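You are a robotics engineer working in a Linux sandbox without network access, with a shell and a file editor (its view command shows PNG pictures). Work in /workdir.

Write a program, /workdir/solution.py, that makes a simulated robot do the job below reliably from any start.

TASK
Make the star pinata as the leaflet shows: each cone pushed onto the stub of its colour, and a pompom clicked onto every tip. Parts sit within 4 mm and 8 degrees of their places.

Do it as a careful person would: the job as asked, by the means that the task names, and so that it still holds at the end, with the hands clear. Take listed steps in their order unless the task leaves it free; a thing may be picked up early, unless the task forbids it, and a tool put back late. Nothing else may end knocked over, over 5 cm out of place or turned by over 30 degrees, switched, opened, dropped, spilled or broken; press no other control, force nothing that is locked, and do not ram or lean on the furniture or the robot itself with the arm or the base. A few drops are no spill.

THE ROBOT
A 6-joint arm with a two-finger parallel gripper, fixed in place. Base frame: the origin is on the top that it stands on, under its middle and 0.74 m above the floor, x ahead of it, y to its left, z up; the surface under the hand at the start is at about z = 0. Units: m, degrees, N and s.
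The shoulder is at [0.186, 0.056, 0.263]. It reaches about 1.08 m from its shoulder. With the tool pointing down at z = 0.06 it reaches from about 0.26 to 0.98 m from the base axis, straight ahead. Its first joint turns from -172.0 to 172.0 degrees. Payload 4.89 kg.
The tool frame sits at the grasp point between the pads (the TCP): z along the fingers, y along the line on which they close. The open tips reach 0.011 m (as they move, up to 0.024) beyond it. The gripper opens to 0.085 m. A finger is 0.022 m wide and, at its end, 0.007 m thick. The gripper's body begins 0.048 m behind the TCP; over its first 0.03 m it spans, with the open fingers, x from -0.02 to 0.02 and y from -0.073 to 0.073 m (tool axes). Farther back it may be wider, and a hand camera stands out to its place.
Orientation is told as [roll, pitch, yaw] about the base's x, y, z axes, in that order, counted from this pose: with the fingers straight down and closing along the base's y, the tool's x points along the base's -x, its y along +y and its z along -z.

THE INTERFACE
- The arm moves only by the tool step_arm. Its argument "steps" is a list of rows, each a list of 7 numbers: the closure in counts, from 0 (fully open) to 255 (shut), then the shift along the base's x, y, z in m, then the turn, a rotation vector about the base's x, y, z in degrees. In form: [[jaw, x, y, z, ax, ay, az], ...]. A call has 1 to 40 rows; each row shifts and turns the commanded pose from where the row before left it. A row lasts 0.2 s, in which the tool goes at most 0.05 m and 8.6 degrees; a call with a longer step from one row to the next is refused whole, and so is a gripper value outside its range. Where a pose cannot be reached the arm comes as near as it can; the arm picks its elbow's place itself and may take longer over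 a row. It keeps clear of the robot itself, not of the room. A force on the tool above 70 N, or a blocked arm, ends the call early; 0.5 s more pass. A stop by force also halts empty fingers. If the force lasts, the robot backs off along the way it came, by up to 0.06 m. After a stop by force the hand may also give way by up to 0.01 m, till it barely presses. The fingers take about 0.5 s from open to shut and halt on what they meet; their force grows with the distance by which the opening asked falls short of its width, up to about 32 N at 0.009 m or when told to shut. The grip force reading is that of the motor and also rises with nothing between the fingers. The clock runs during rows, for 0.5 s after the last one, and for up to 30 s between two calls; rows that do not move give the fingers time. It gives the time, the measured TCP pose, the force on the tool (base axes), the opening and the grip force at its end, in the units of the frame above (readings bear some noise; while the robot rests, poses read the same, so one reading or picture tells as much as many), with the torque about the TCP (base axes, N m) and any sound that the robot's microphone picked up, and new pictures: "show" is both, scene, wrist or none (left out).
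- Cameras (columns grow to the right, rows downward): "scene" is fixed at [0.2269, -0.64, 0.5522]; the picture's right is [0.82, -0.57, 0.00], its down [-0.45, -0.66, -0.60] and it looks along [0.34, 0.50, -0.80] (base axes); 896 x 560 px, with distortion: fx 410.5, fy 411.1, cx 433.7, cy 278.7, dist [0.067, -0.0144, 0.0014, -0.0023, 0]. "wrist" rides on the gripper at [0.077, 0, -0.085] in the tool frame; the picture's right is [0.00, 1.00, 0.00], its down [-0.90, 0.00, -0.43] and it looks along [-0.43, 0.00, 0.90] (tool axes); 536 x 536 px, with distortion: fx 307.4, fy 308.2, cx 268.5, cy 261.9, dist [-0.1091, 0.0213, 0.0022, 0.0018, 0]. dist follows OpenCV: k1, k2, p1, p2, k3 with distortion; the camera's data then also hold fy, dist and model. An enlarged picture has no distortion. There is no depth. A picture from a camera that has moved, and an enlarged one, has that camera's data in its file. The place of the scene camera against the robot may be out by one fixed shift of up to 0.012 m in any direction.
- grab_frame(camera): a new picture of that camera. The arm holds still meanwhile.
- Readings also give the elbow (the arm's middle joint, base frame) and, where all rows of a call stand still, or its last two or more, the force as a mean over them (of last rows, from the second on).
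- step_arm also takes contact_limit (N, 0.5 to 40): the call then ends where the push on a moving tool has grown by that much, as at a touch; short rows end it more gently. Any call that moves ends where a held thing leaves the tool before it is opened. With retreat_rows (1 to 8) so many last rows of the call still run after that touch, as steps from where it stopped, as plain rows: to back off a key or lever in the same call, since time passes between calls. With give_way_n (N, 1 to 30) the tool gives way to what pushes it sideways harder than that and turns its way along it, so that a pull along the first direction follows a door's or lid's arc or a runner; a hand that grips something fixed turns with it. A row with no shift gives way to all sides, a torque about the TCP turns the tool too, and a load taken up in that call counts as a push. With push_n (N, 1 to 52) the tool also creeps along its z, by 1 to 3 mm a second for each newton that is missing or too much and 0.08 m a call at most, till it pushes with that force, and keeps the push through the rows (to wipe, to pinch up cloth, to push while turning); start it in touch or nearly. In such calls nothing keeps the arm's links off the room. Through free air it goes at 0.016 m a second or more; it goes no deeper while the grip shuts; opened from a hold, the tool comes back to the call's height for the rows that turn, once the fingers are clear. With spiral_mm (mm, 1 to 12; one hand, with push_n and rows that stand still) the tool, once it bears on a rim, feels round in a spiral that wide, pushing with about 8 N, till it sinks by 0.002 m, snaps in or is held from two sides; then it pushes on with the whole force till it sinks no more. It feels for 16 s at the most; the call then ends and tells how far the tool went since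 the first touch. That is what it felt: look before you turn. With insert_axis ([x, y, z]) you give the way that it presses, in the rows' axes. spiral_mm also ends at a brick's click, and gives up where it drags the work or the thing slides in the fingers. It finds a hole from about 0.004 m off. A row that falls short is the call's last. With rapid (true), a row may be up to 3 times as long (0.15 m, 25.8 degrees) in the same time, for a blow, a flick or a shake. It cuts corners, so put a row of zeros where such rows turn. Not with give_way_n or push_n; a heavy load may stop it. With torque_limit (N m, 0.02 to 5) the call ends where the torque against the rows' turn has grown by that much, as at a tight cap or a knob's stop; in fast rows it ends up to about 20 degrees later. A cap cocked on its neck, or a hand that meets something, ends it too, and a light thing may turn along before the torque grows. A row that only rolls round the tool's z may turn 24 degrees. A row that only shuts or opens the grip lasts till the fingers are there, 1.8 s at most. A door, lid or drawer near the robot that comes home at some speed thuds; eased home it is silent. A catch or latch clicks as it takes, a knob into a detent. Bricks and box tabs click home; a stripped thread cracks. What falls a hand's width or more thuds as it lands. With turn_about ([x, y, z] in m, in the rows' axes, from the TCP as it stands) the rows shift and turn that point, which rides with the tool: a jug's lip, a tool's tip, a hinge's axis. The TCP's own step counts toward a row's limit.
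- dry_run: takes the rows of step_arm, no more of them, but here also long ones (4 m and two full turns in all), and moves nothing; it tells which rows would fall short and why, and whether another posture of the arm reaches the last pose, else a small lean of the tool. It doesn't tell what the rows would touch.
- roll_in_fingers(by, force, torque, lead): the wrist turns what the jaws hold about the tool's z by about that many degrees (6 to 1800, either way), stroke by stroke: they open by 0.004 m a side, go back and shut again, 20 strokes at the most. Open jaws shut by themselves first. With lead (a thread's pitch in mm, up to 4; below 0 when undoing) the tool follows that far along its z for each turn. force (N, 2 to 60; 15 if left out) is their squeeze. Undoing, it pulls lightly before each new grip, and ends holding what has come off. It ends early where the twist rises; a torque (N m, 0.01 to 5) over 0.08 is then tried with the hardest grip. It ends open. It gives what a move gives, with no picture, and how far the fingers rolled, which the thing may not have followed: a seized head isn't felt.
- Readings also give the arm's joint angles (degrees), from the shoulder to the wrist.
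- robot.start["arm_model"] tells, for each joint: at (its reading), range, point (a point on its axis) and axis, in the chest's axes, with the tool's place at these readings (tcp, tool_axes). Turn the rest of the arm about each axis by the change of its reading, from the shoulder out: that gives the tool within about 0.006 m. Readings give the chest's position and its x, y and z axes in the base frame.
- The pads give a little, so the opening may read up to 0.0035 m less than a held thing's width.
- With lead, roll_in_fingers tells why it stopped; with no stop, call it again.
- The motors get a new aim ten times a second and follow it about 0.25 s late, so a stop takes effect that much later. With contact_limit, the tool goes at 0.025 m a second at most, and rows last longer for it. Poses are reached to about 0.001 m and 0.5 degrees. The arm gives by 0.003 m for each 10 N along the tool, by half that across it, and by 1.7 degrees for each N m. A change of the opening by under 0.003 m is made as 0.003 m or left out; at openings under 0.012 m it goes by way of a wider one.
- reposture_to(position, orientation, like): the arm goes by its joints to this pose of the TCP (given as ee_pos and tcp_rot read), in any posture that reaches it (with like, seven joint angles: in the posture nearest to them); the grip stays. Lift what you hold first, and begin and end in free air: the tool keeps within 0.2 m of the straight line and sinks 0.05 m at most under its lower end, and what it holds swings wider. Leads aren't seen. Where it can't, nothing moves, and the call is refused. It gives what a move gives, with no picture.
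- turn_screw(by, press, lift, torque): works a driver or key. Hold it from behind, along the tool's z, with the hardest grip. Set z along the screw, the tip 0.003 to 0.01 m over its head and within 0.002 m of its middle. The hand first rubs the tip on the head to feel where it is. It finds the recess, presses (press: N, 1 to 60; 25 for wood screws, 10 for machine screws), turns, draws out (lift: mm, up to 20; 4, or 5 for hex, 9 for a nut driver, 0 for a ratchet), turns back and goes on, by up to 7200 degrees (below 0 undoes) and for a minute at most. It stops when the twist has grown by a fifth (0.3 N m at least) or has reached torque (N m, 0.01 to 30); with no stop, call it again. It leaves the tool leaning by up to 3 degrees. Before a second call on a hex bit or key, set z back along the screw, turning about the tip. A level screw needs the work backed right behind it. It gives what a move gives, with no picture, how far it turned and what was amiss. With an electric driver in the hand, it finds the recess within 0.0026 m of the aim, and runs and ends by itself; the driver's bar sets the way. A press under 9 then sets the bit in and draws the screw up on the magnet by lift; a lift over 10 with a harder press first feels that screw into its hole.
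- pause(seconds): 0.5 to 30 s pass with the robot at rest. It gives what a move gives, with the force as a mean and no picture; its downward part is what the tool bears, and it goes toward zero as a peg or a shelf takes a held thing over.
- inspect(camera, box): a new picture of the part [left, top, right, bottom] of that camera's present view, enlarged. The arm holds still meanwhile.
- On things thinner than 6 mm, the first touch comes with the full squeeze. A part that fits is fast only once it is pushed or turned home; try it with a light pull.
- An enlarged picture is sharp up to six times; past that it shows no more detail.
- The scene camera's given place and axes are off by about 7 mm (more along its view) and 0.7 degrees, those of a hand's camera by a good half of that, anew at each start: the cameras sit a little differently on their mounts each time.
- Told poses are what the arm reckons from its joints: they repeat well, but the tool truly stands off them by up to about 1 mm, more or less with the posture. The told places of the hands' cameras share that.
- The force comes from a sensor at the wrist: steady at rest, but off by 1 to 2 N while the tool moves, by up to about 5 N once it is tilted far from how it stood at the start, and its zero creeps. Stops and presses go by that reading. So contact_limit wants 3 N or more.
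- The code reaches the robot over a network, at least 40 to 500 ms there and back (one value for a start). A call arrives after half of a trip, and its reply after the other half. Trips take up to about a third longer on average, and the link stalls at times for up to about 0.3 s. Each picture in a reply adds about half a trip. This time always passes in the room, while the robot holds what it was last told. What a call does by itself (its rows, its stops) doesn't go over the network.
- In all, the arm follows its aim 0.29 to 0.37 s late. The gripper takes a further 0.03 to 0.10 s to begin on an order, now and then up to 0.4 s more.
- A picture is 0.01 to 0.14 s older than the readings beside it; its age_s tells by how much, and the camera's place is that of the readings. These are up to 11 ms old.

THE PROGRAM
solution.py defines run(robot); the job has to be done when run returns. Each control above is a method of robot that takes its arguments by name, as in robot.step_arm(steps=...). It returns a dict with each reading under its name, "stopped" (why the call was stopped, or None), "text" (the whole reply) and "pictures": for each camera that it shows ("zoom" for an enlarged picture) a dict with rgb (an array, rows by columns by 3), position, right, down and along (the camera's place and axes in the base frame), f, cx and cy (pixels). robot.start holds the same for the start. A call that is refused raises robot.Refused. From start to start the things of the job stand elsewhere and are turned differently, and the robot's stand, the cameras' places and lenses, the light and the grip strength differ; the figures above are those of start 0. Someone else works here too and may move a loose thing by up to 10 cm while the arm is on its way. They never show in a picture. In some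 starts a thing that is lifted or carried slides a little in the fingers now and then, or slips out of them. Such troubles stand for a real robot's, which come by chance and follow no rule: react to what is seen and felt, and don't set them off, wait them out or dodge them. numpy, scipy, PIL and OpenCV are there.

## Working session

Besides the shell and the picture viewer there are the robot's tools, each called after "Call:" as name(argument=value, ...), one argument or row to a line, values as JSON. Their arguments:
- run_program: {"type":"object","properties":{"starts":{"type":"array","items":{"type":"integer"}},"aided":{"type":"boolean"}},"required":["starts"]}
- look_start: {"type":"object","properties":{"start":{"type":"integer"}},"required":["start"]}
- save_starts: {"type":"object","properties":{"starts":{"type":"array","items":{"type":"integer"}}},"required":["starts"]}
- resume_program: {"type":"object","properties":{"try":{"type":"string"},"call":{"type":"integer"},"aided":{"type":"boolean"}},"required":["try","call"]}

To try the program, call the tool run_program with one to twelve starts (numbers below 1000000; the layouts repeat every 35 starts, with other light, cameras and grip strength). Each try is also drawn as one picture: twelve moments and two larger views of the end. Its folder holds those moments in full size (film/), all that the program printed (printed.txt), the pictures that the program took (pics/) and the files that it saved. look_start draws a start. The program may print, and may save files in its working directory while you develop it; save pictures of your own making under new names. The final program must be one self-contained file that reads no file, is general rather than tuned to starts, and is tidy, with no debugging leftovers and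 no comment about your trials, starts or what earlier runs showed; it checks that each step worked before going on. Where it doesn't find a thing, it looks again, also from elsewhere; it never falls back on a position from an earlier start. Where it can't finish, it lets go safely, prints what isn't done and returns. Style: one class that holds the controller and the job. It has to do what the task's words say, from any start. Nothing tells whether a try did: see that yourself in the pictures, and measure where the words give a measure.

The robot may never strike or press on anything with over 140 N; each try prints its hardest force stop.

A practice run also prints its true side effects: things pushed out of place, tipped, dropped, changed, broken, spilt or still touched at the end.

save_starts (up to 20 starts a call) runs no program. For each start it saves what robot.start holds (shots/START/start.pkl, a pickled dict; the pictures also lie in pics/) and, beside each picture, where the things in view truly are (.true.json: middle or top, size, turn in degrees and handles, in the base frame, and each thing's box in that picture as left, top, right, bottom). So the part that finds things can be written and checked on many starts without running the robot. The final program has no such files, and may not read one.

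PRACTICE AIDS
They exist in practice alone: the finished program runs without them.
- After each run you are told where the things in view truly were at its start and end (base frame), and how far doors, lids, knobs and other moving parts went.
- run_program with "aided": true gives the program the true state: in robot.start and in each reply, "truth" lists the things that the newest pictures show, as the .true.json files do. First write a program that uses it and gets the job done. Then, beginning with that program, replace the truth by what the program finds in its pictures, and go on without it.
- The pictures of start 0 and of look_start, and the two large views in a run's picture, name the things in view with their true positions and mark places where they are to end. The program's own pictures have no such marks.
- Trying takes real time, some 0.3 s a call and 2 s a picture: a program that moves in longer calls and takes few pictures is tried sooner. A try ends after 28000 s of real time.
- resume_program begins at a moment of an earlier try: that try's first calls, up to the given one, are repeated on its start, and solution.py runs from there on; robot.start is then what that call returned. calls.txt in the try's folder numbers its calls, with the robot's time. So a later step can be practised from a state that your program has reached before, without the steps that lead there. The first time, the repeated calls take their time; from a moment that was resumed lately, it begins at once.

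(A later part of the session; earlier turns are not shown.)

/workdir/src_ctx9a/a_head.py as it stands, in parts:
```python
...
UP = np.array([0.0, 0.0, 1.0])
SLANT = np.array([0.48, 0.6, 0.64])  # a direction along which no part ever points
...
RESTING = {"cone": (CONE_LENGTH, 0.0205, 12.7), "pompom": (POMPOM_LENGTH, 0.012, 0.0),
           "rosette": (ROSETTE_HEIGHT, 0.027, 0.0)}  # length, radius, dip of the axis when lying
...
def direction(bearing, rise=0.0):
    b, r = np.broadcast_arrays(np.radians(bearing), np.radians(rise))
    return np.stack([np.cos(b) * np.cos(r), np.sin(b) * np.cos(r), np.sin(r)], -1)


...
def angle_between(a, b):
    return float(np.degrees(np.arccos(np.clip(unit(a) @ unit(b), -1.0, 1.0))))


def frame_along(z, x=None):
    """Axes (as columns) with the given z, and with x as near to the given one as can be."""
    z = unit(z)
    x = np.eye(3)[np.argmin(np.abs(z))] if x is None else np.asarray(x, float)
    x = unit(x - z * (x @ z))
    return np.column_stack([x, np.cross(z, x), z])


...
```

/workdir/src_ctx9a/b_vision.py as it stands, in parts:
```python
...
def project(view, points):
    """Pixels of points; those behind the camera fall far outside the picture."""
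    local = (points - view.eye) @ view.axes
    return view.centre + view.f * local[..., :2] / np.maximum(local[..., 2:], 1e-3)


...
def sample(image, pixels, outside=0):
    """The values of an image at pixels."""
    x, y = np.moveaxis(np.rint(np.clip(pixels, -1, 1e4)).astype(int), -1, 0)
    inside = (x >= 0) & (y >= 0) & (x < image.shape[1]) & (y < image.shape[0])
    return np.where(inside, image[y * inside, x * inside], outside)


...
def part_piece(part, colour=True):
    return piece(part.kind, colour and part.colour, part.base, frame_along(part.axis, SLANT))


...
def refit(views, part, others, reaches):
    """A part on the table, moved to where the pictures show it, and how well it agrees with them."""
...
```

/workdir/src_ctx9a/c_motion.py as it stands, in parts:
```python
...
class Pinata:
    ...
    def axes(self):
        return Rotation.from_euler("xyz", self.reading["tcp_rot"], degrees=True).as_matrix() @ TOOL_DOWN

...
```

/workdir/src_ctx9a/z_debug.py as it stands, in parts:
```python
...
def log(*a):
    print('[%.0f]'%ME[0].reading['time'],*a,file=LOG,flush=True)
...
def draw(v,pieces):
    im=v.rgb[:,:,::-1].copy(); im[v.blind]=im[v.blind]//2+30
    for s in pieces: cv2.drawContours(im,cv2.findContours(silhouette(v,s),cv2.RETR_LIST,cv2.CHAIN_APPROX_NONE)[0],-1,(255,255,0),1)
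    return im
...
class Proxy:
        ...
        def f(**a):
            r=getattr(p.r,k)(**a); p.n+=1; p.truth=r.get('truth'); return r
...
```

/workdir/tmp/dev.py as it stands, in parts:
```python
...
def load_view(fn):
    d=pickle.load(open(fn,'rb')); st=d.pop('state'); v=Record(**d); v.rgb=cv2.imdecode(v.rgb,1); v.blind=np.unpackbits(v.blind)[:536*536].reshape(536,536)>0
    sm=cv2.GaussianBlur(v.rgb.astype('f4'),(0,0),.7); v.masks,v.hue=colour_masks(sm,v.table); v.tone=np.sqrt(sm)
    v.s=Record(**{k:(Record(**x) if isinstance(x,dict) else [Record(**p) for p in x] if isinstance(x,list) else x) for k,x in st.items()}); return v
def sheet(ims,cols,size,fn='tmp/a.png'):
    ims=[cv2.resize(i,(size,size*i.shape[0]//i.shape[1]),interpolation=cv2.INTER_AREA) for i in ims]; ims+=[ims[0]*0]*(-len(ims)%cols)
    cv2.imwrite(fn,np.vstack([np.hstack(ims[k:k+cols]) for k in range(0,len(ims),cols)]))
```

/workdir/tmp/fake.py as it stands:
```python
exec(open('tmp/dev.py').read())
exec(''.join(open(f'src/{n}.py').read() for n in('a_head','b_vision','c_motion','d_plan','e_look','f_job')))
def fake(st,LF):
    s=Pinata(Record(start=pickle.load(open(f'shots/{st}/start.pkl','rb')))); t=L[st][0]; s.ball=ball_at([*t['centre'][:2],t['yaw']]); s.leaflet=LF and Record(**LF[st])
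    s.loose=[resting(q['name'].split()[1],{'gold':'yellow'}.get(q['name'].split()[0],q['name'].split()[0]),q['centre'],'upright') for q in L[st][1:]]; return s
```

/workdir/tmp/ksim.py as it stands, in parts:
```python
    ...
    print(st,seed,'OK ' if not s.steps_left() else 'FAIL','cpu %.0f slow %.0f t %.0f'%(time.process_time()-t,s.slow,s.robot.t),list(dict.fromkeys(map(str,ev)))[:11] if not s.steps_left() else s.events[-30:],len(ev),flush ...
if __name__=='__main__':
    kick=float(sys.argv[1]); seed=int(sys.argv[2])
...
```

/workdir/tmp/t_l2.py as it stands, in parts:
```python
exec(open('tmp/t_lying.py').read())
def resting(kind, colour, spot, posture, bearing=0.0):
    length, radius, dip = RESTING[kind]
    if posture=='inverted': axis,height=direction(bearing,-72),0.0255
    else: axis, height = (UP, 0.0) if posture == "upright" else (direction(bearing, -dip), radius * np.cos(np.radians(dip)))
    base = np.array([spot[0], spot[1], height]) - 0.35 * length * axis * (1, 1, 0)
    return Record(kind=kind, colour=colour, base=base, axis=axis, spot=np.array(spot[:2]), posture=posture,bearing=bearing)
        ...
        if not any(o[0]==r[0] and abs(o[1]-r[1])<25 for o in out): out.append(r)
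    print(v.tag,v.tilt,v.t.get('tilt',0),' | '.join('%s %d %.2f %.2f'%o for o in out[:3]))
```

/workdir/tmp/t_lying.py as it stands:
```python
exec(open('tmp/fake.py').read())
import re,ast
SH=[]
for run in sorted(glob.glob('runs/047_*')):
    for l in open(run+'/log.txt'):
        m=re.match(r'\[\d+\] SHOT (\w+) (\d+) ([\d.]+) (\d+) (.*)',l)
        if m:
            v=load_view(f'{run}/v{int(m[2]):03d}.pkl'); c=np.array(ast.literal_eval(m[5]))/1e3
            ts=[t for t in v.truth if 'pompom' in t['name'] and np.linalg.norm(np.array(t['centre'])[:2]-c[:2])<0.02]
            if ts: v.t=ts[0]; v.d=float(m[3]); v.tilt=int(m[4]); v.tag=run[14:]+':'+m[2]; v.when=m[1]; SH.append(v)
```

```bash
cd /workdir && export OMP_NUM_THREADS=1 && cat > tmp/t_l3.py <<'E'
exec(open('tmp/t_lying.py').read())
def resting(kind, colour, spot, posture, bearing=0.0):
    length, radius, dip = RESTING[kind]
    if posture=='inverted': axis,height=direction(bearing,-72),0.0255
    else: axis, height = (UP, 0.0) if posture == "upright" else (direction(bearing, -dip), radius * np.cos(np.radians(dip)))
    base = np.array([spot[0], spot[1], height]) - 0.35 * length * axis * (1, 1, 0)
    return Record(kind=kind, colour=colour, base=base, axis=axis, spot=np.array(spot[:2]), posture=posture,bearing=bearing)
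def edge_field(view,blur=1.5):
    grey = np.log(cv2.GaussianBlur(view.rgb.astype(np.float32).mean(-1), (0, 0), blur) + 12)
    slope = (cv2.Sobel(grey, -1, 1, 0) + 1j * cv2.Sobel(grey, -1, 0, 1)) / 8
    return np.where(view.blind, 0, slope ** 2 / (np.abs(slope) ** 2 + 0.012 ** 2))
PROF=np.array([(0.0,0.005),(0.0, 0.0118), (0.007, 0.0136), (0.012, 0.0142), (0.018, 0.0142), (0.0225, 0.0127),(0.0265, 0.0093), (0.028, 0.0045)])
def grain(view,edges,part):
    al=np.concatenate([[0],np.cumsum(np.hypot(*np.diff(PROF,axis=0).T))]); s=np.arange(0,al[-1],0.0005)
    h,r=np.interp(s,al,PROF[:,0]),np.interp(s,al,PROF[:,1])
    A=frame_along(part.axis,SLANT)
    pts=part.base+(r[:,None,None]*direction(np.arange(0,360,3))+h[:,None,None]*UP)@A.T
    px=project(view,pts)@(1,1j)
    mer=np.gradient(px,axis=0); par=(np.roll(px,-1,1)-np.roll(px,1,1))/2
    area=np.maximum((mer.conj()*par).imag*SIGN,0)
    e=sample(edges,np.stack([px.real,px.imag],-1))
    al1=-(e*(mer/np.abs(mer)).conj()**2).real; al2=-(e*(par/np.abs(par)).conj()**2).real
    flap=np.maximum(al1,al2)-0.64*np.abs(e)
    sc=np.where((h==0)[:,None],0.4*(0.4-np.abs(e)),flap)
    return (sc*area).sum()/area.sum()
SIGN=1
rng=np.random.default_rng(0)
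if __name__=='__main__':
  ims=[]
  for v in SH:
    if v.when=='before' or v.d!=0.36 : continue
    c=np.array(v.t['centre'])+np.append(rng.normal(0,.002,2),0); reaches=(0.008,0.004,0.002,0.0015)
    poses=[('upright',0)]+[('lying',b) for b in range(0,360,45)]+[('inverted',b) for b in range(0,360,90)]
    fits=[refit([v],resting('pompom','white',c,*p),[],reaches) for p in poses]
    tb=v.t['yaw']+90; E=edge_field(v,1.0)
    rows=[(f.posture[:3],round((f.bearing-tb+180)%360-180),round(s,2),round(grain(v,E,f),3),f) for f,s in fits]
    rows.sort(key=lambda r:-r[2]-3*r[3]); out=[]
    for r in rows:
        if not any(o[0]==r[0] and (abs(o[1]-r[1])<25 or r[0]=='inv') for o in out): out.append(r)
    print(v.tag,v.tilt,v.t.get('tilt',0),' | '.join('%s %d %.2f %.3f'%o[:4] for o in out[:4]))
E
python tmp/t_l3.py
```

```text
12:29 0 0 upr -127 0.80 0.078 | lyi -127 0.64 0.029 | lyi 58 0.60 0.028 | lyi -29 0.59 0.026
12:38 0 88 lyi -1 0.80 0.080 | lyi 84 0.67 0.084 | lyi -94 0.63 0.090 | lyi 169 0.62 0.079
12:44 0 0 upr -107 0.85 0.089 | lyi -64 0.68 0.011 | lyi 118 0.65 0.019 | lyi -153 0.65 0.014
14:28 0 0 upr -29 0.82 0.091 | lyi -64 0.68 0.014 | lyi -155 0.66 0.018 | lyi -31 0.60 0.026
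14:37 0 0 upr 61 0.87 0.096 | lyi -34 0.64 0.032 | lyi 59 0.65 0.026 | lyi -123 0.63 0.030
14:42 0 90 lyi -180 0.73 0.085 | lyi 180 0.72 0.078 | lyi -94 0.61 0.095 | lyi 96 0.62 0.091
15:40 0 90 lyi -180 0.85 0.093 | lyi 94 0.74 0.101 | lyi -91 0.69 0.108 | lyi 0 0.62 0.090
15:48 0 0 upr 72 0.81 0.080 | lyi -65 0.68 0.009 | lyi 22 0.66 0.013 | lyi -148 0.65 0.011
15:53 0 0 upr 128 0.89 0.084 | lyi -152 0.68 0.016 | lyi 122 0.64 0.021 | lyi 24 0.65 0.016
18:28 0 0 upr -93 0.82 0.089 | lyi -153 0.64 0.024 | lyi 4 0.65 0.015 | lyi 29 0.60 0.030
18:37 0 0 upr 168 0.86 0.086 | lyi -5 0.69 0.025 | lyi -66 0.66 0.021 | lyi -97 0.61 0.021
18:43 0 0 upr 114 0.79 0.103 | lyi 168 0.66 0.022 | lyi -164 0.62 0.022 | lyi -18 0.61 0.025
19:28 0 0 upr -76 0.86 0.090 | lyi 58 0.63 0.022 | lyi -70 0.68 0.004 | lyi -33 0.63 0.018
19:37 0 0 upr 164 0.85 0.089 | lyi -28 0.65 0.024 | lyi -148 0.66 0.019 | lyi -59 0.66 0.018
19:43 0 162 inv -26 0.80 0.111 | upr 110 0.59 0.029 | lyi 155 0.57 0.033 | lyi -121 0.55 0.032
20:30 0 0 upr 99 0.85 0.092 | lyi 134 0.65 0.030 | lyi -65 0.67 0.022 | lyi -132 0.63 0.020
20:39 0 0 upr 170 0.86 0.081 | lyi 90 0.66 0.019 | lyi -63 0.64 0.024 | lyi -91 0.63 0.027
20:45 0 161 inv -117 0.96 0.110 | lyi -130 0.75 -0.002 | upr 85 0.68 0.020 | lyi 44 0.68 0.020
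20:51 0 88 lyi 3 0.77 0.092 | lyi -93 0.64 0.107 | lyi -177 0.63 0.104 | lyi 87 0.59 0.103
20:57 0 88 lyi -97 0.70 0.101 | lyi 179 0.72 0.086 | lyi 94 0.59 0.097 | lyi -7 0.51 0.095
21:29 0 90 lyi 94 0.71 0.105 | lyi -180 0.76 0.086 | lyi 1 0.70 0.099 | lyi -94 0.64 0.107
21:38 0 88 lyi -2 0.72 0.074 | lyi 81 0.61 0.072 | lyi -92 0.56 0.084 | lyi 175 0.60 0.069
21:44 0 88 lyi 4 0.76 0.089 | lyi -90 0.63 0.105 | lyi -177 0.65 0.095 | lyi 102 0.59 0.098
21:50 0 88 lyi -1 0.77 0.081 | lyi -96 0.62 0.099 | lyi 180 0.59 0.093 | lyi 95 0.54 0.100
8:28 0 0 upr 1 0.89 0.077 | lyi 139 0.65 0.032 | lyi -40 0.65 0.027 | lyi -92 0.69 0.007
8:34 0 0 upr 7 0.82 0.078 | lyi 10 0.59 0.029 | lyi 54 0.63 0.009 | lyi -40 0.62 0.012
8:40 0 90 lyi 180 0.79 0.071 | lyi 94 0.68 0.084 | lyi -96 0.64 0.087 | lyi -2 0.63 0.086
```

```bash
cd /workdir && export OMP_NUM_THREADS=1 && cat > tmp/t_l4.py <<'E'
__name__='x'
exec(open('tmp/t_l3.py').read())
al=np.concatenate([[0],np.cumsum(np.hypot(*np.diff(PROF,axis=0).T))]); S=np.arange(0,al[-1],0.0005)
h,r=np.interp(S,al,PROF[:,0]),np.interp(S,al,PROF[:,1])
def prof(view,edges,part):
    A=frame_along(part.axis,SLANT)
    pts=part.base+(r[:,None,None]*direction(np.arange(0,360,3))+h[:,None,None]*UP)@A.T
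    px=project(view,pts)@(1,1j)
    mer=np.gradient(px,axis=0); par=(np.roll(px,-1,1)-np.roll(px,1,1))/2
    area=np.maximum((mer.conj()*par).imag*SIGN,0)
    e=sample(edges,np.stack([px.real,px.imag],-1))
    a=-(e*(par/np.abs(par)).conj()**2).real
    return (a*area).sum(1),area.sum(1)
reaches=(0.008,0.004,0.002,0.0015); P={'l':[],'u':[]}; ims=[]; GT={}
for v in SH:
    if v.when=='before' or v.tilt or v.t.get('tilt',0)>120: continue
    c=np.array(v.t['centre']); tb=v.t['yaw']+90; E=edge_field(v,1.0)
    if v.t.get('tilt',0)==0:
        f=refit([v],resting('pompom','white',c,'upright'),[],reaches)[0]; P['u'].append(prof(v,E,f)); continue
    f,s=max([refit([v],resting('pompom','white',c,'lying',b),[],reaches) for b in(tb,tb+180)],key=lambda x:x[1])
    P['l'].append(prof(v,E,f)); GT[v.tag]=f.bearing
    if v.d==0.2:
        im=draw(v,[part_piece(f)]); cv2.circle(im,tuple(np.rint(project(v,f.base)).astype(int).tolist()),6,(0,0,255),-1); ims.append(im[68:-68,68:-68])
sheet(ims,5,280)
for k in P:
    a=np.array(P[k]); m=a[:,0].sum(0)/np.maximum(a[:,1].sum(0),1e-9); P[k]=m
for i in range(len(S)): print('%.1f %.1f  %.2f %.2f'%(h[i]*1e3,r[i]*1e3,P['l'][i],P['u'][i]),end=' | ' if i%4<3 else '\n')
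E
python tmp/t_l4.py
```

```text
0.0 5.0  0.00 0.00 | 0.0 5.5  0.00 0.00 | 0.0 6.0  0.00 0.00 | 0.0 6.5  0.00 0.00
0.0 7.0  0.00 0.00 | 0.0 7.5  0.00 0.00 | 0.0 8.0  0.00 0.00 | 0.0 8.5  0.00 0.00
0.0 9.0  0.00 0.00 | 0.0 9.5  0.00 0.00 | 0.0 10.0  0.00 0.00 | 0.0 10.5  0.00 0.00
0.0 11.0  0.00 0.00 | 0.0 11.5  0.98 0.00 | 0.2 11.8  0.84 0.00 | 0.7 12.0  0.66 0.00
1.2 12.1  -0.03 0.00 | 1.6 12.2  -0.09 0.00 | 2.1 12.3  -0.15 0.00 | 2.6 12.5  -0.23 0.00
3.1 12.6  -0.26 0.00 | 3.6 12.7  -0.27 0.00 | 4.1 12.8  -0.29 0.00 | 4.6 13.0  -0.30 0.00
5.0 13.1  -0.30 0.00 | 5.5 13.2  -0.30 0.00 | 6.0 13.3  -0.31 0.00 | 6.5 13.5  -0.30 0.00
7.0 13.6  -0.30 0.00 | 7.5 13.7  -0.07 0.00 | 8.0 13.7  0.11 0.00 | 8.5 13.8  0.17 0.00
9.0 13.8  0.00 0.00 | 9.5 13.9  -0.23 0.00 | 10.0 14.0  -0.30 0.00 | 10.4 14.0  -0.32 0.00
10.9 14.1  -0.33 0.00 | 11.4 14.1  -0.32 0.00 | 11.9 14.2  -0.31 0.00 | 12.4 14.2  -0.06 0.00
12.9 14.2  0.19 0.00 | 13.4 14.2  0.23 0.00 | 13.9 14.2  0.04 0.00 | 14.4 14.2  -0.18 0.00
14.9 14.2  -0.28 0.00 | 15.4 14.2  -0.32 0.00 | 15.9 14.2  -0.32 0.00 | 16.4 14.2  -0.32 0.00
16.9 14.2  -0.30 0.00 | 17.4 14.2  -0.11 0.00 | 17.9 14.2  0.08 0.37 | 18.4 14.1  0.25 0.34
18.9 13.9  0.06 0.29 | 19.4 13.7  -0.06 0.23 | 19.8 13.6  -0.18 0.19 | 20.3 13.4  -0.25 0.16
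20.8 13.3  -0.29 0.17 | 21.3 13.1  -0.29 0.16 | 21.7 13.0  -0.30 0.14 | 22.2 12.8  -0.24 0.11
22.6 12.6  0.16 0.12 | 23.0 12.3  0.26 0.09 | 23.4 11.9  0.25 0.16 | 23.8 11.6  0.09 0.21
24.2 11.3  0.03 0.28 | 24.6 11.0  -0.01 0.34 | 24.9 10.6  -0.10 0.52 | 25.3 10.3  -0.20 0.64
25.7 10.0  -0.25 0.62 | 26.1 9.7  -0.13 0.51 | 26.5 9.3  0.09 0.34 | 26.6 8.9  0.23 0.28
26.8 8.4  0.29 0.25 | 26.9 7.9  0.29 0.40 | 27.1 7.4  0.24 0.45 | 27.2 7.0  0.25 0.31
27.4 6.5  0.26 0.15 | 27.5 6.0  0.28 0.07 | 27.7 5.5  0.23 0.13 | 27.8 5.1  0.20 0.23
28.0 4.6  0.17 0.26 | 
```

View /workdir/tmp/a.png

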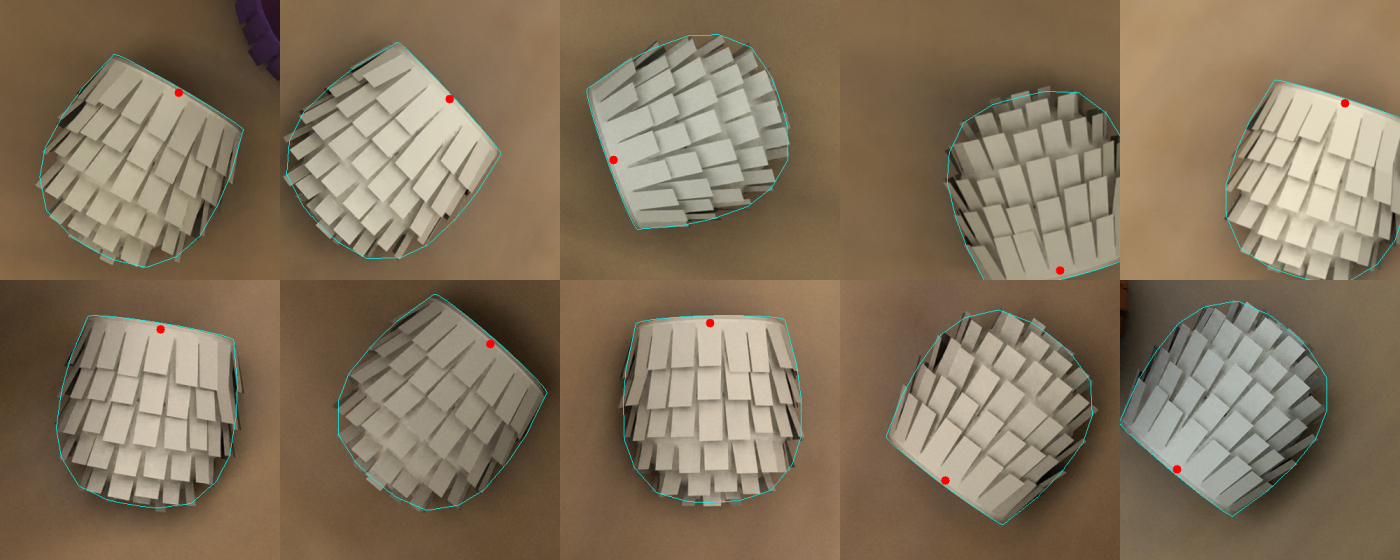

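```bash
cd /workdir && export OMP_NUM_THREADS=1 && cat > tmp/t_l5.py <<'E'
__name__='x'
exec(open('tmp/t_l3.py').read())
POMPOM_PROFILE=[(0.0, 0.0118), (0.007, 0.0136), (0.012, 0.0142), (0.018, 0.0142), (0.0225, 0.0127),(0.0265, 0.0093), (0.028, 0.0045)]
def lathe2(profile,step):
    heights, radii = np.array(profile, float).T
    along = np.concatenate([[0.0], np.cumsum(np.hypot(np.diff(heights), np.diff(radii)))])
    stations = np.union1d(along, np.arange(0, along[-1], step))
    return np.array([np.interp(s, along, radii) * direction(np.arange(0, 360, 7.5)) + np.interp(s, along, heights) * UP for s in stations])
RINGS=lathe2([(0,0.005)]+POMPOM_PROFILE,0.0005)
def grain(view,edges,part):
    solid=part_piece(part)
    places=project(view,solid.origin+RINGS@solid.axes.T); px=places@(1,1j)
    round_=np.roll(px,-1,1)-np.roll(px,1,1)
    area=np.maximum((np.gradient(px,axis=0).conj()*round_).imag,0)
    e=sample(edges,places); h=RINGS[...,2]
    tips=(np.abs(h[...,None]-(0,0.0083,0.0132,0.0183)).min(-1)<0.0008)|(h>0.0225)
    fit=np.where(h>0,np.where(tips,-1,1)*(e*round_.conj()/round_).real,0.5-np.abs(e))
    return (fit*area).sum()/area.sum()
for D,T in((0.36,0),(0.2,0),(0.3,28)):
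  M=[]
  for v in SH:
    if v.d!=D : continue
    c=np.array(v.t['centre'])+np.append(rng.normal(0,.002,2),0); reaches=(0.008,0.004,0.002,0.0015)
    poses=[('upright',0)]+[('lying',b) for b in range(0,360,45)]+[('inverted',b) for b in range(0,360,90)]
    fits=[refit([v],resting('pompom','white',c,*p),[],reaches) for p in poses]
    tb=v.t['yaw']+90; E=edge_field(v,1.0)
    rows=[(f.posture[:3],round((f.bearing-tb+180)%360-180),round(s,2),round(grain(v,E,f),2),f) for f,s in fits]
    rows.sort(key=lambda r:-r[2]-2*r[3]); out=[]
    for r in rows:
        if not any(o[0]==r[0] and (abs((o[1]-r[1]+180)%360-180)<25 or r[0]=='inv') for o in out): out.append(r)
    m=out[0][2]+2*out[0][3]-out[1][2]-2*out[1][3]; tl=v.t.get('tilt',0)
    if tl or out[0][0]!='upr' or m<0.15: print(v.tag,D,tl,'m %.2f'%m,' | '.join('%s %d %.2f %.2f'%o[:4] for o in out[:3]))
    else: M.append((m,out[0][2],out[0][3]))
  print('upright',len(M),np.min(M,0))
E
python tmp/t_l5.py
```

```text
12:38 0.36 88 m 0.49 lyi -1 0.78 0.25 | lyi -175 0.59 0.10 | upr 108 0.60 0.02
14:42 0.36 90 m 0.47 lyi 180 0.73 0.26 | lyi 8 0.58 0.10 | upr -74 0.65 0.02
15:40 0.36 90 m 0.38 lyi -180 0.84 0.25 | lyi -1 0.64 0.16 | upr -129 0.63 0.03
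19:43 0.36 162 m 0.48 inv -25 0.80 0.22 | lyi 152 0.58 0.09 | upr 110 0.58 0.04
20:45 0.36 161 m 0.60 inv -117 0.96 0.22 | lyi 46 0.70 0.05 | upr 85 0.68 0.04
20:51 0.36 88 m 0.25 lyi 3 0.77 0.25 | lyi -176 0.62 0.20 | upr -110 0.56 0.01
20:57 0.36 88 m 0.48 lyi 179 0.72 0.27 | lyi 4 0.56 0.11 | lyi 82 0.58 0.02
21:29 0.36 90 m 0.24 lyi -180 0.75 0.27 | lyi 0 0.67 0.19 | upr 130 0.66 0.01
21:38 0.36 88 m 0.27 lyi -4 0.74 0.26 | lyi 174 0.63 0.18 | upr 77 0.58 0.03
21:44 0.36 88 m 0.21 lyi 4 0.76 0.24 | lyi -178 0.61 0.21 | upr 163 0.57 0.01
21:50 0.36 88 m 0.56 lyi -1 0.76 0.26 | lyi 160 0.56 0.08 | lyi -172 0.54 0.07
8:40 0.36 90 m 0.31 lyi 180 0.79 0.24 | lyi -1 0.62 0.17 | lyi 94 0.69 -0.02
upright 30 [0.62 0.79 0.24]
12:39 0.2 88 m 0.44 lyi -1 0.76 0.22 | lyi -177 0.56 0.10 | inv 16 0.58 0.03
14:43 0.2 90 m 0.25 lyi -180 0.72 0.20 | lyi 0 0.55 0.16 | upr -74 0.61 0.02
15:41 0.2 90 m 0.20 lyi -180 0.81 0.20 | lyi 3 0.71 0.15 | inv 157 0.59 0.04
19:44 0.2 162 m 0.56 inv -19 0.81 0.25 | lyi 154 0.63 0.06 | lyi -160 0.58 0.04
20:46 0.2 161 m 0.72 inv -118 0.99 0.26 | lyi 43 0.71 0.04 | upr 85 0.70 0.02
20:52 0.2 88 m 0.16 lyi 4 0.73 0.17 | lyi -176 0.63 0.14 | inv 55 0.66 0.01
20:58 0.2 88 m 0.24 lyi 179 0.72 0.18 | lyi -4 0.56 0.14 | lyi 96 0.58 0.03
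21:30 0.2 90 m 0.23 lyi -179 0.76 0.21 | lyi 2 0.65 0.15 | upr 130 0.65 0.02
21:39 0.2 88 m 0.26 lyi -4 0.76 0.20 | lyi 175 0.62 0.14 | inv -12 0.60 0.02
21:45 0.2 88 m 0.16 lyi 4 0.72 0.20 | lyi -178 0.64 0.16 | upr 163 0.59 0.02
21:51 0.2 88 m 0.34 lyi -2 0.73 0.20 | lyi 170 0.65 0.07 | inv -25 0.64 0.01
8:41 0.2 90 m 0.28 lyi -180 0.82 0.18 | lyi -1 0.64 0.13 | upr 0 0.62 0.02
upright 28 [0.38 0.75 0.19]
12:40 0.3 88 m 0.06 lyi -1 0.93 0.13 | lyi 179 0.83 0.15 | inv -112 0.79 -0.05
14:44 0.3 90 m 0.08 lyi -180 0.87 0.15 | lyi 2 0.87 0.11 | inv 18 0.90 -0.05
15:42 0.3 90 m 0.17 lyi -180 0.91 0.17 | lyi -9 0.88 0.10 | inv -22 0.88 -0.05
15:44 0.3 0 m 0.14 inv 149 0.17 0.12 | lyi 176 0.19 0.04 | lyi 121 0.16 0.04
19:45 0.3 162 m 0.45 inv -14 0.78 0.20 | upr 110 0.63 0.05 | lyi -25 0.64 0.01
20:47 0.3 161 m 0.48 inv -115 0.94 0.22 | upr 85 0.82 0.04 | lyi -89 0.92 -0.02
20:53 0.3 88 m 0.38 lyi 0 0.83 0.10 | inv 45 0.73 -0.04 | lyi 177 0.76 -0.06
20:59 0.3 88 m 0.02 lyi 178 0.88 0.11 | lyi -4 0.76 0.16 | inv 176 0.62 0.01
21:31 0.3 90 m 0.29 lyi 180 0.56 0.19 | lyi 1 0.51 0.07 | lyi -30 0.41 0.03
21:40 0.3 88 m 0.19 lyi -3 0.89 0.04 | inv -5 0.88 -0.05 | lyi -99 0.51 0.02
21:46 0.3 88 m 0.01 lyi -162 0.47 0.07 | lyi 161 0.46 0.07 | lyi -8 0.45 0.07
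21:52 0.3 88 m 0.34 lyi -5 0.58 0.14 | lyi -147 0.40 0.06 | lyi 172 0.51 -0.02
8:42 0.3 90 m 0.14 lyi -179 0.86 0.14 | lyi 1 0.76 0.12 | inv 36 0.86 -0.04
upright 28 [0.21 0.69 0.09]
```

```bash
cd /workdir && export OMP_NUM_THREADS=1 && cat > tmp/t_l6.py <<'E'
exec(open('tmp/fake.py').read())
import re
for run in sorted(glob.glob('runs/046_*')):
    n=0
    for l in open(run+'/log.txt'):
        m=re.match(r'\[\d+\]   refit (\d+) .* (lying) (-?\d+)',l)
        if m and n<9:
            v=load_view(f'{run}/v{int(m[1]):03d}.pkl')
            ts=[t for t in v.truth if 'pompom' in t['name'] and t['centre'][2]<0.02 and t.get('tilt',0)>45]
            if not ts or np.linalg.norm(np.array(ts[0]['centre'])-v.eye)>0.26: continue
            t=ts[0]; n+=1; out=[]
            for b in (t['yaw']+90,t['yaw']-90):
                p=resting('pompom','white',np.array(t['centre'])-0.0039*direction(b),'lying',b)
                f,s=refit([v],p,[],(0.008,0.004,0.002,0.0015)); out.append('view %.0f: d %s db %.0f s %.2f'%(angle_between(v.eye-p.base,p.axis),((f.spot-p.spot)*1e3).round(1),f.bearing-b,s))
            print(run[14:],m[1],' | '.join(out))
E
python tmp/t_l6.py
```

```text
17 196 view 54: d [0.1 0.5] db 1 s 0.90 | view 119: d [-0.5  1.9] db 1 s 0.81
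17 199 view 32: d [-1.1  2.5] db 2 s 0.71 | view 143: d [-1.5  4.3] db 4 s 0.70
17 203 view 145: d [-0.1 -0.4] db 0 s 0.98 | view 31: d [-1.1  1.3] db -2 s 0.90
17 208 view 31: d [-0.9  2.3] db 2 s 0.73 | view 144: d [-1.2  4.1] db 4 s 0.70
17 213 view 144: d [-0.1 -0.2] db 0 s 0.99 | view 31: d [-1.   1.4] db -2 s 0.91
17 218 view 31: d [-1.1  1.9] db 2 s 0.72 | view 144: d [-1.4  3.7] db 4 s 0.71
17 223 view 145: d [-0.1 -0.2] db 0 s 0.98 | view 31: d [-1.1  1.4] db -3 s 0.91
17 228 view 32: d [-1.1  2.1] db 1 s 0.70 | view 144: d [-1.4  4. ] db 4 s 0.69
17 233 view 145: d [ 0.  -0.4] db 0 s 0.98 | view 31: d [-0.9  1.2] db -2 s 0.91
46 160 view 89: d [ 1.1 -0.1] db 1 s 0.77 | view 83: d [1.1 0.9] db 3 s 0.58
46 164 view 87: d [ 0.5 -0.4] db -2 s 0.76 | view 84: d [0.7 0.7] db 2 s 0.57
46 169 view 89: d [ 0.  -0.6] db -1 s 0.75 | view 83: d [0.2 0.4] db 2 s 0.62
46 174 view 89: d [ 0.7 -0.8] db -1 s 0.74 | view 83: d [0.9 0.1] db 2 s 0.61
46 179 view 90: d [ 0.6 -0.5] db -1 s 0.72 | view 82: d [0.7 0.2] db 1 s 0.54
46 184 view 89: d [0.6 0. ] db 0 s 0.75 | view 83: d [0.5 0.7] db 2 s 0.55
46 189 view 88: d [ 0.5 -1. ] db -2 s 0.71 | view 84: d [ 0.7 -0. ] db 2 s 0.59
46 194 view 88: d [ 0.4 -0.3] db -1 s 0.72 | view 84: d [0.5 0.5] db 1 s 0.60
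46 199 view 89: d [ 0.1 -0.2] db -1 s 0.69 | view 83: d [0.3 0.6] db 1 s 0.52
5 255 view 113: d [-0.9 -0.2] db -1 s 0.59 | view 60: d [-1.  -1.1] db -1 s 0.68
5 260 view 127: d [-0.5  0.1] db -2 s 0.56 | view 46: d [-0.8 -1.7] db -2 s 0.60
5 265 view 80: d [-0.7 -1.1] db 3 s 0.56 | view 92: d [-0.7 -1.1] db -1 s 0.84
5 269 view 59: d [-0.9 -1.5] db 3 s 0.93 | view 113: d [ 0.1 -1.1] db 1 s 0.96
5 274 view 25: d [-1.4 -2.3] db -1 s 0.71 | view 151: d [-0.2 -0.9] db -0 s 0.80
5 279 view 111: d [-0.1 -1.8] db -2 s 0.74 | view 62: d [ 0.5 -0.8] db 0 s 0.82
5 283 view 74: d [ 0.3 -1.6] db 11 s 0.66 | view 98: d [ 0.1 -1. ] db 1 s 0.81
9 200 view 91: d [0.1 0.3] db -0 s 0.78 | view 81: d [-0.   0.4] db 1 s 0.53
9 221 view 24: d [-1.5  1. ] db -1 s 0.84 | view 152: d [-0.6  0.3] db 4 s 0.72
9 225 view 80: d [-0.1  0.1] db -1 s 0.78 | view 92: d [-0.3  0.1] db 0 s 0.64
9 229 view 76: d [-0.5  0.3] db 3 s 0.80 | view 97: d [-0.6 -0.7] db 9 s 0.67
9 234 view 24: d [-1.6  1.3] db 5 s 0.75 | view 152: d [-1.9  0.7] db 5 s 0.77
9 239 view 81: d [-0.2  0.1] db 3 s 0.80 | view 90: d [-0.7 -0.3] db 3 s 0.62
9 244 view 83: d [-0.7 -0.1] db 3 s 0.77 | view 89: d [-1.4 -0.2] db 3 s 0.61
9 249 view 25: d [-1.6  0.8] db 4 s 0.79 | view 152: d [-2.1  0.4] db 5 s 0.74
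9 254 view 91: d [-0.5 -0.1] db 3 s 0.79 | view 81: d [-1.3 -0.4] db 6 s 0.57
```

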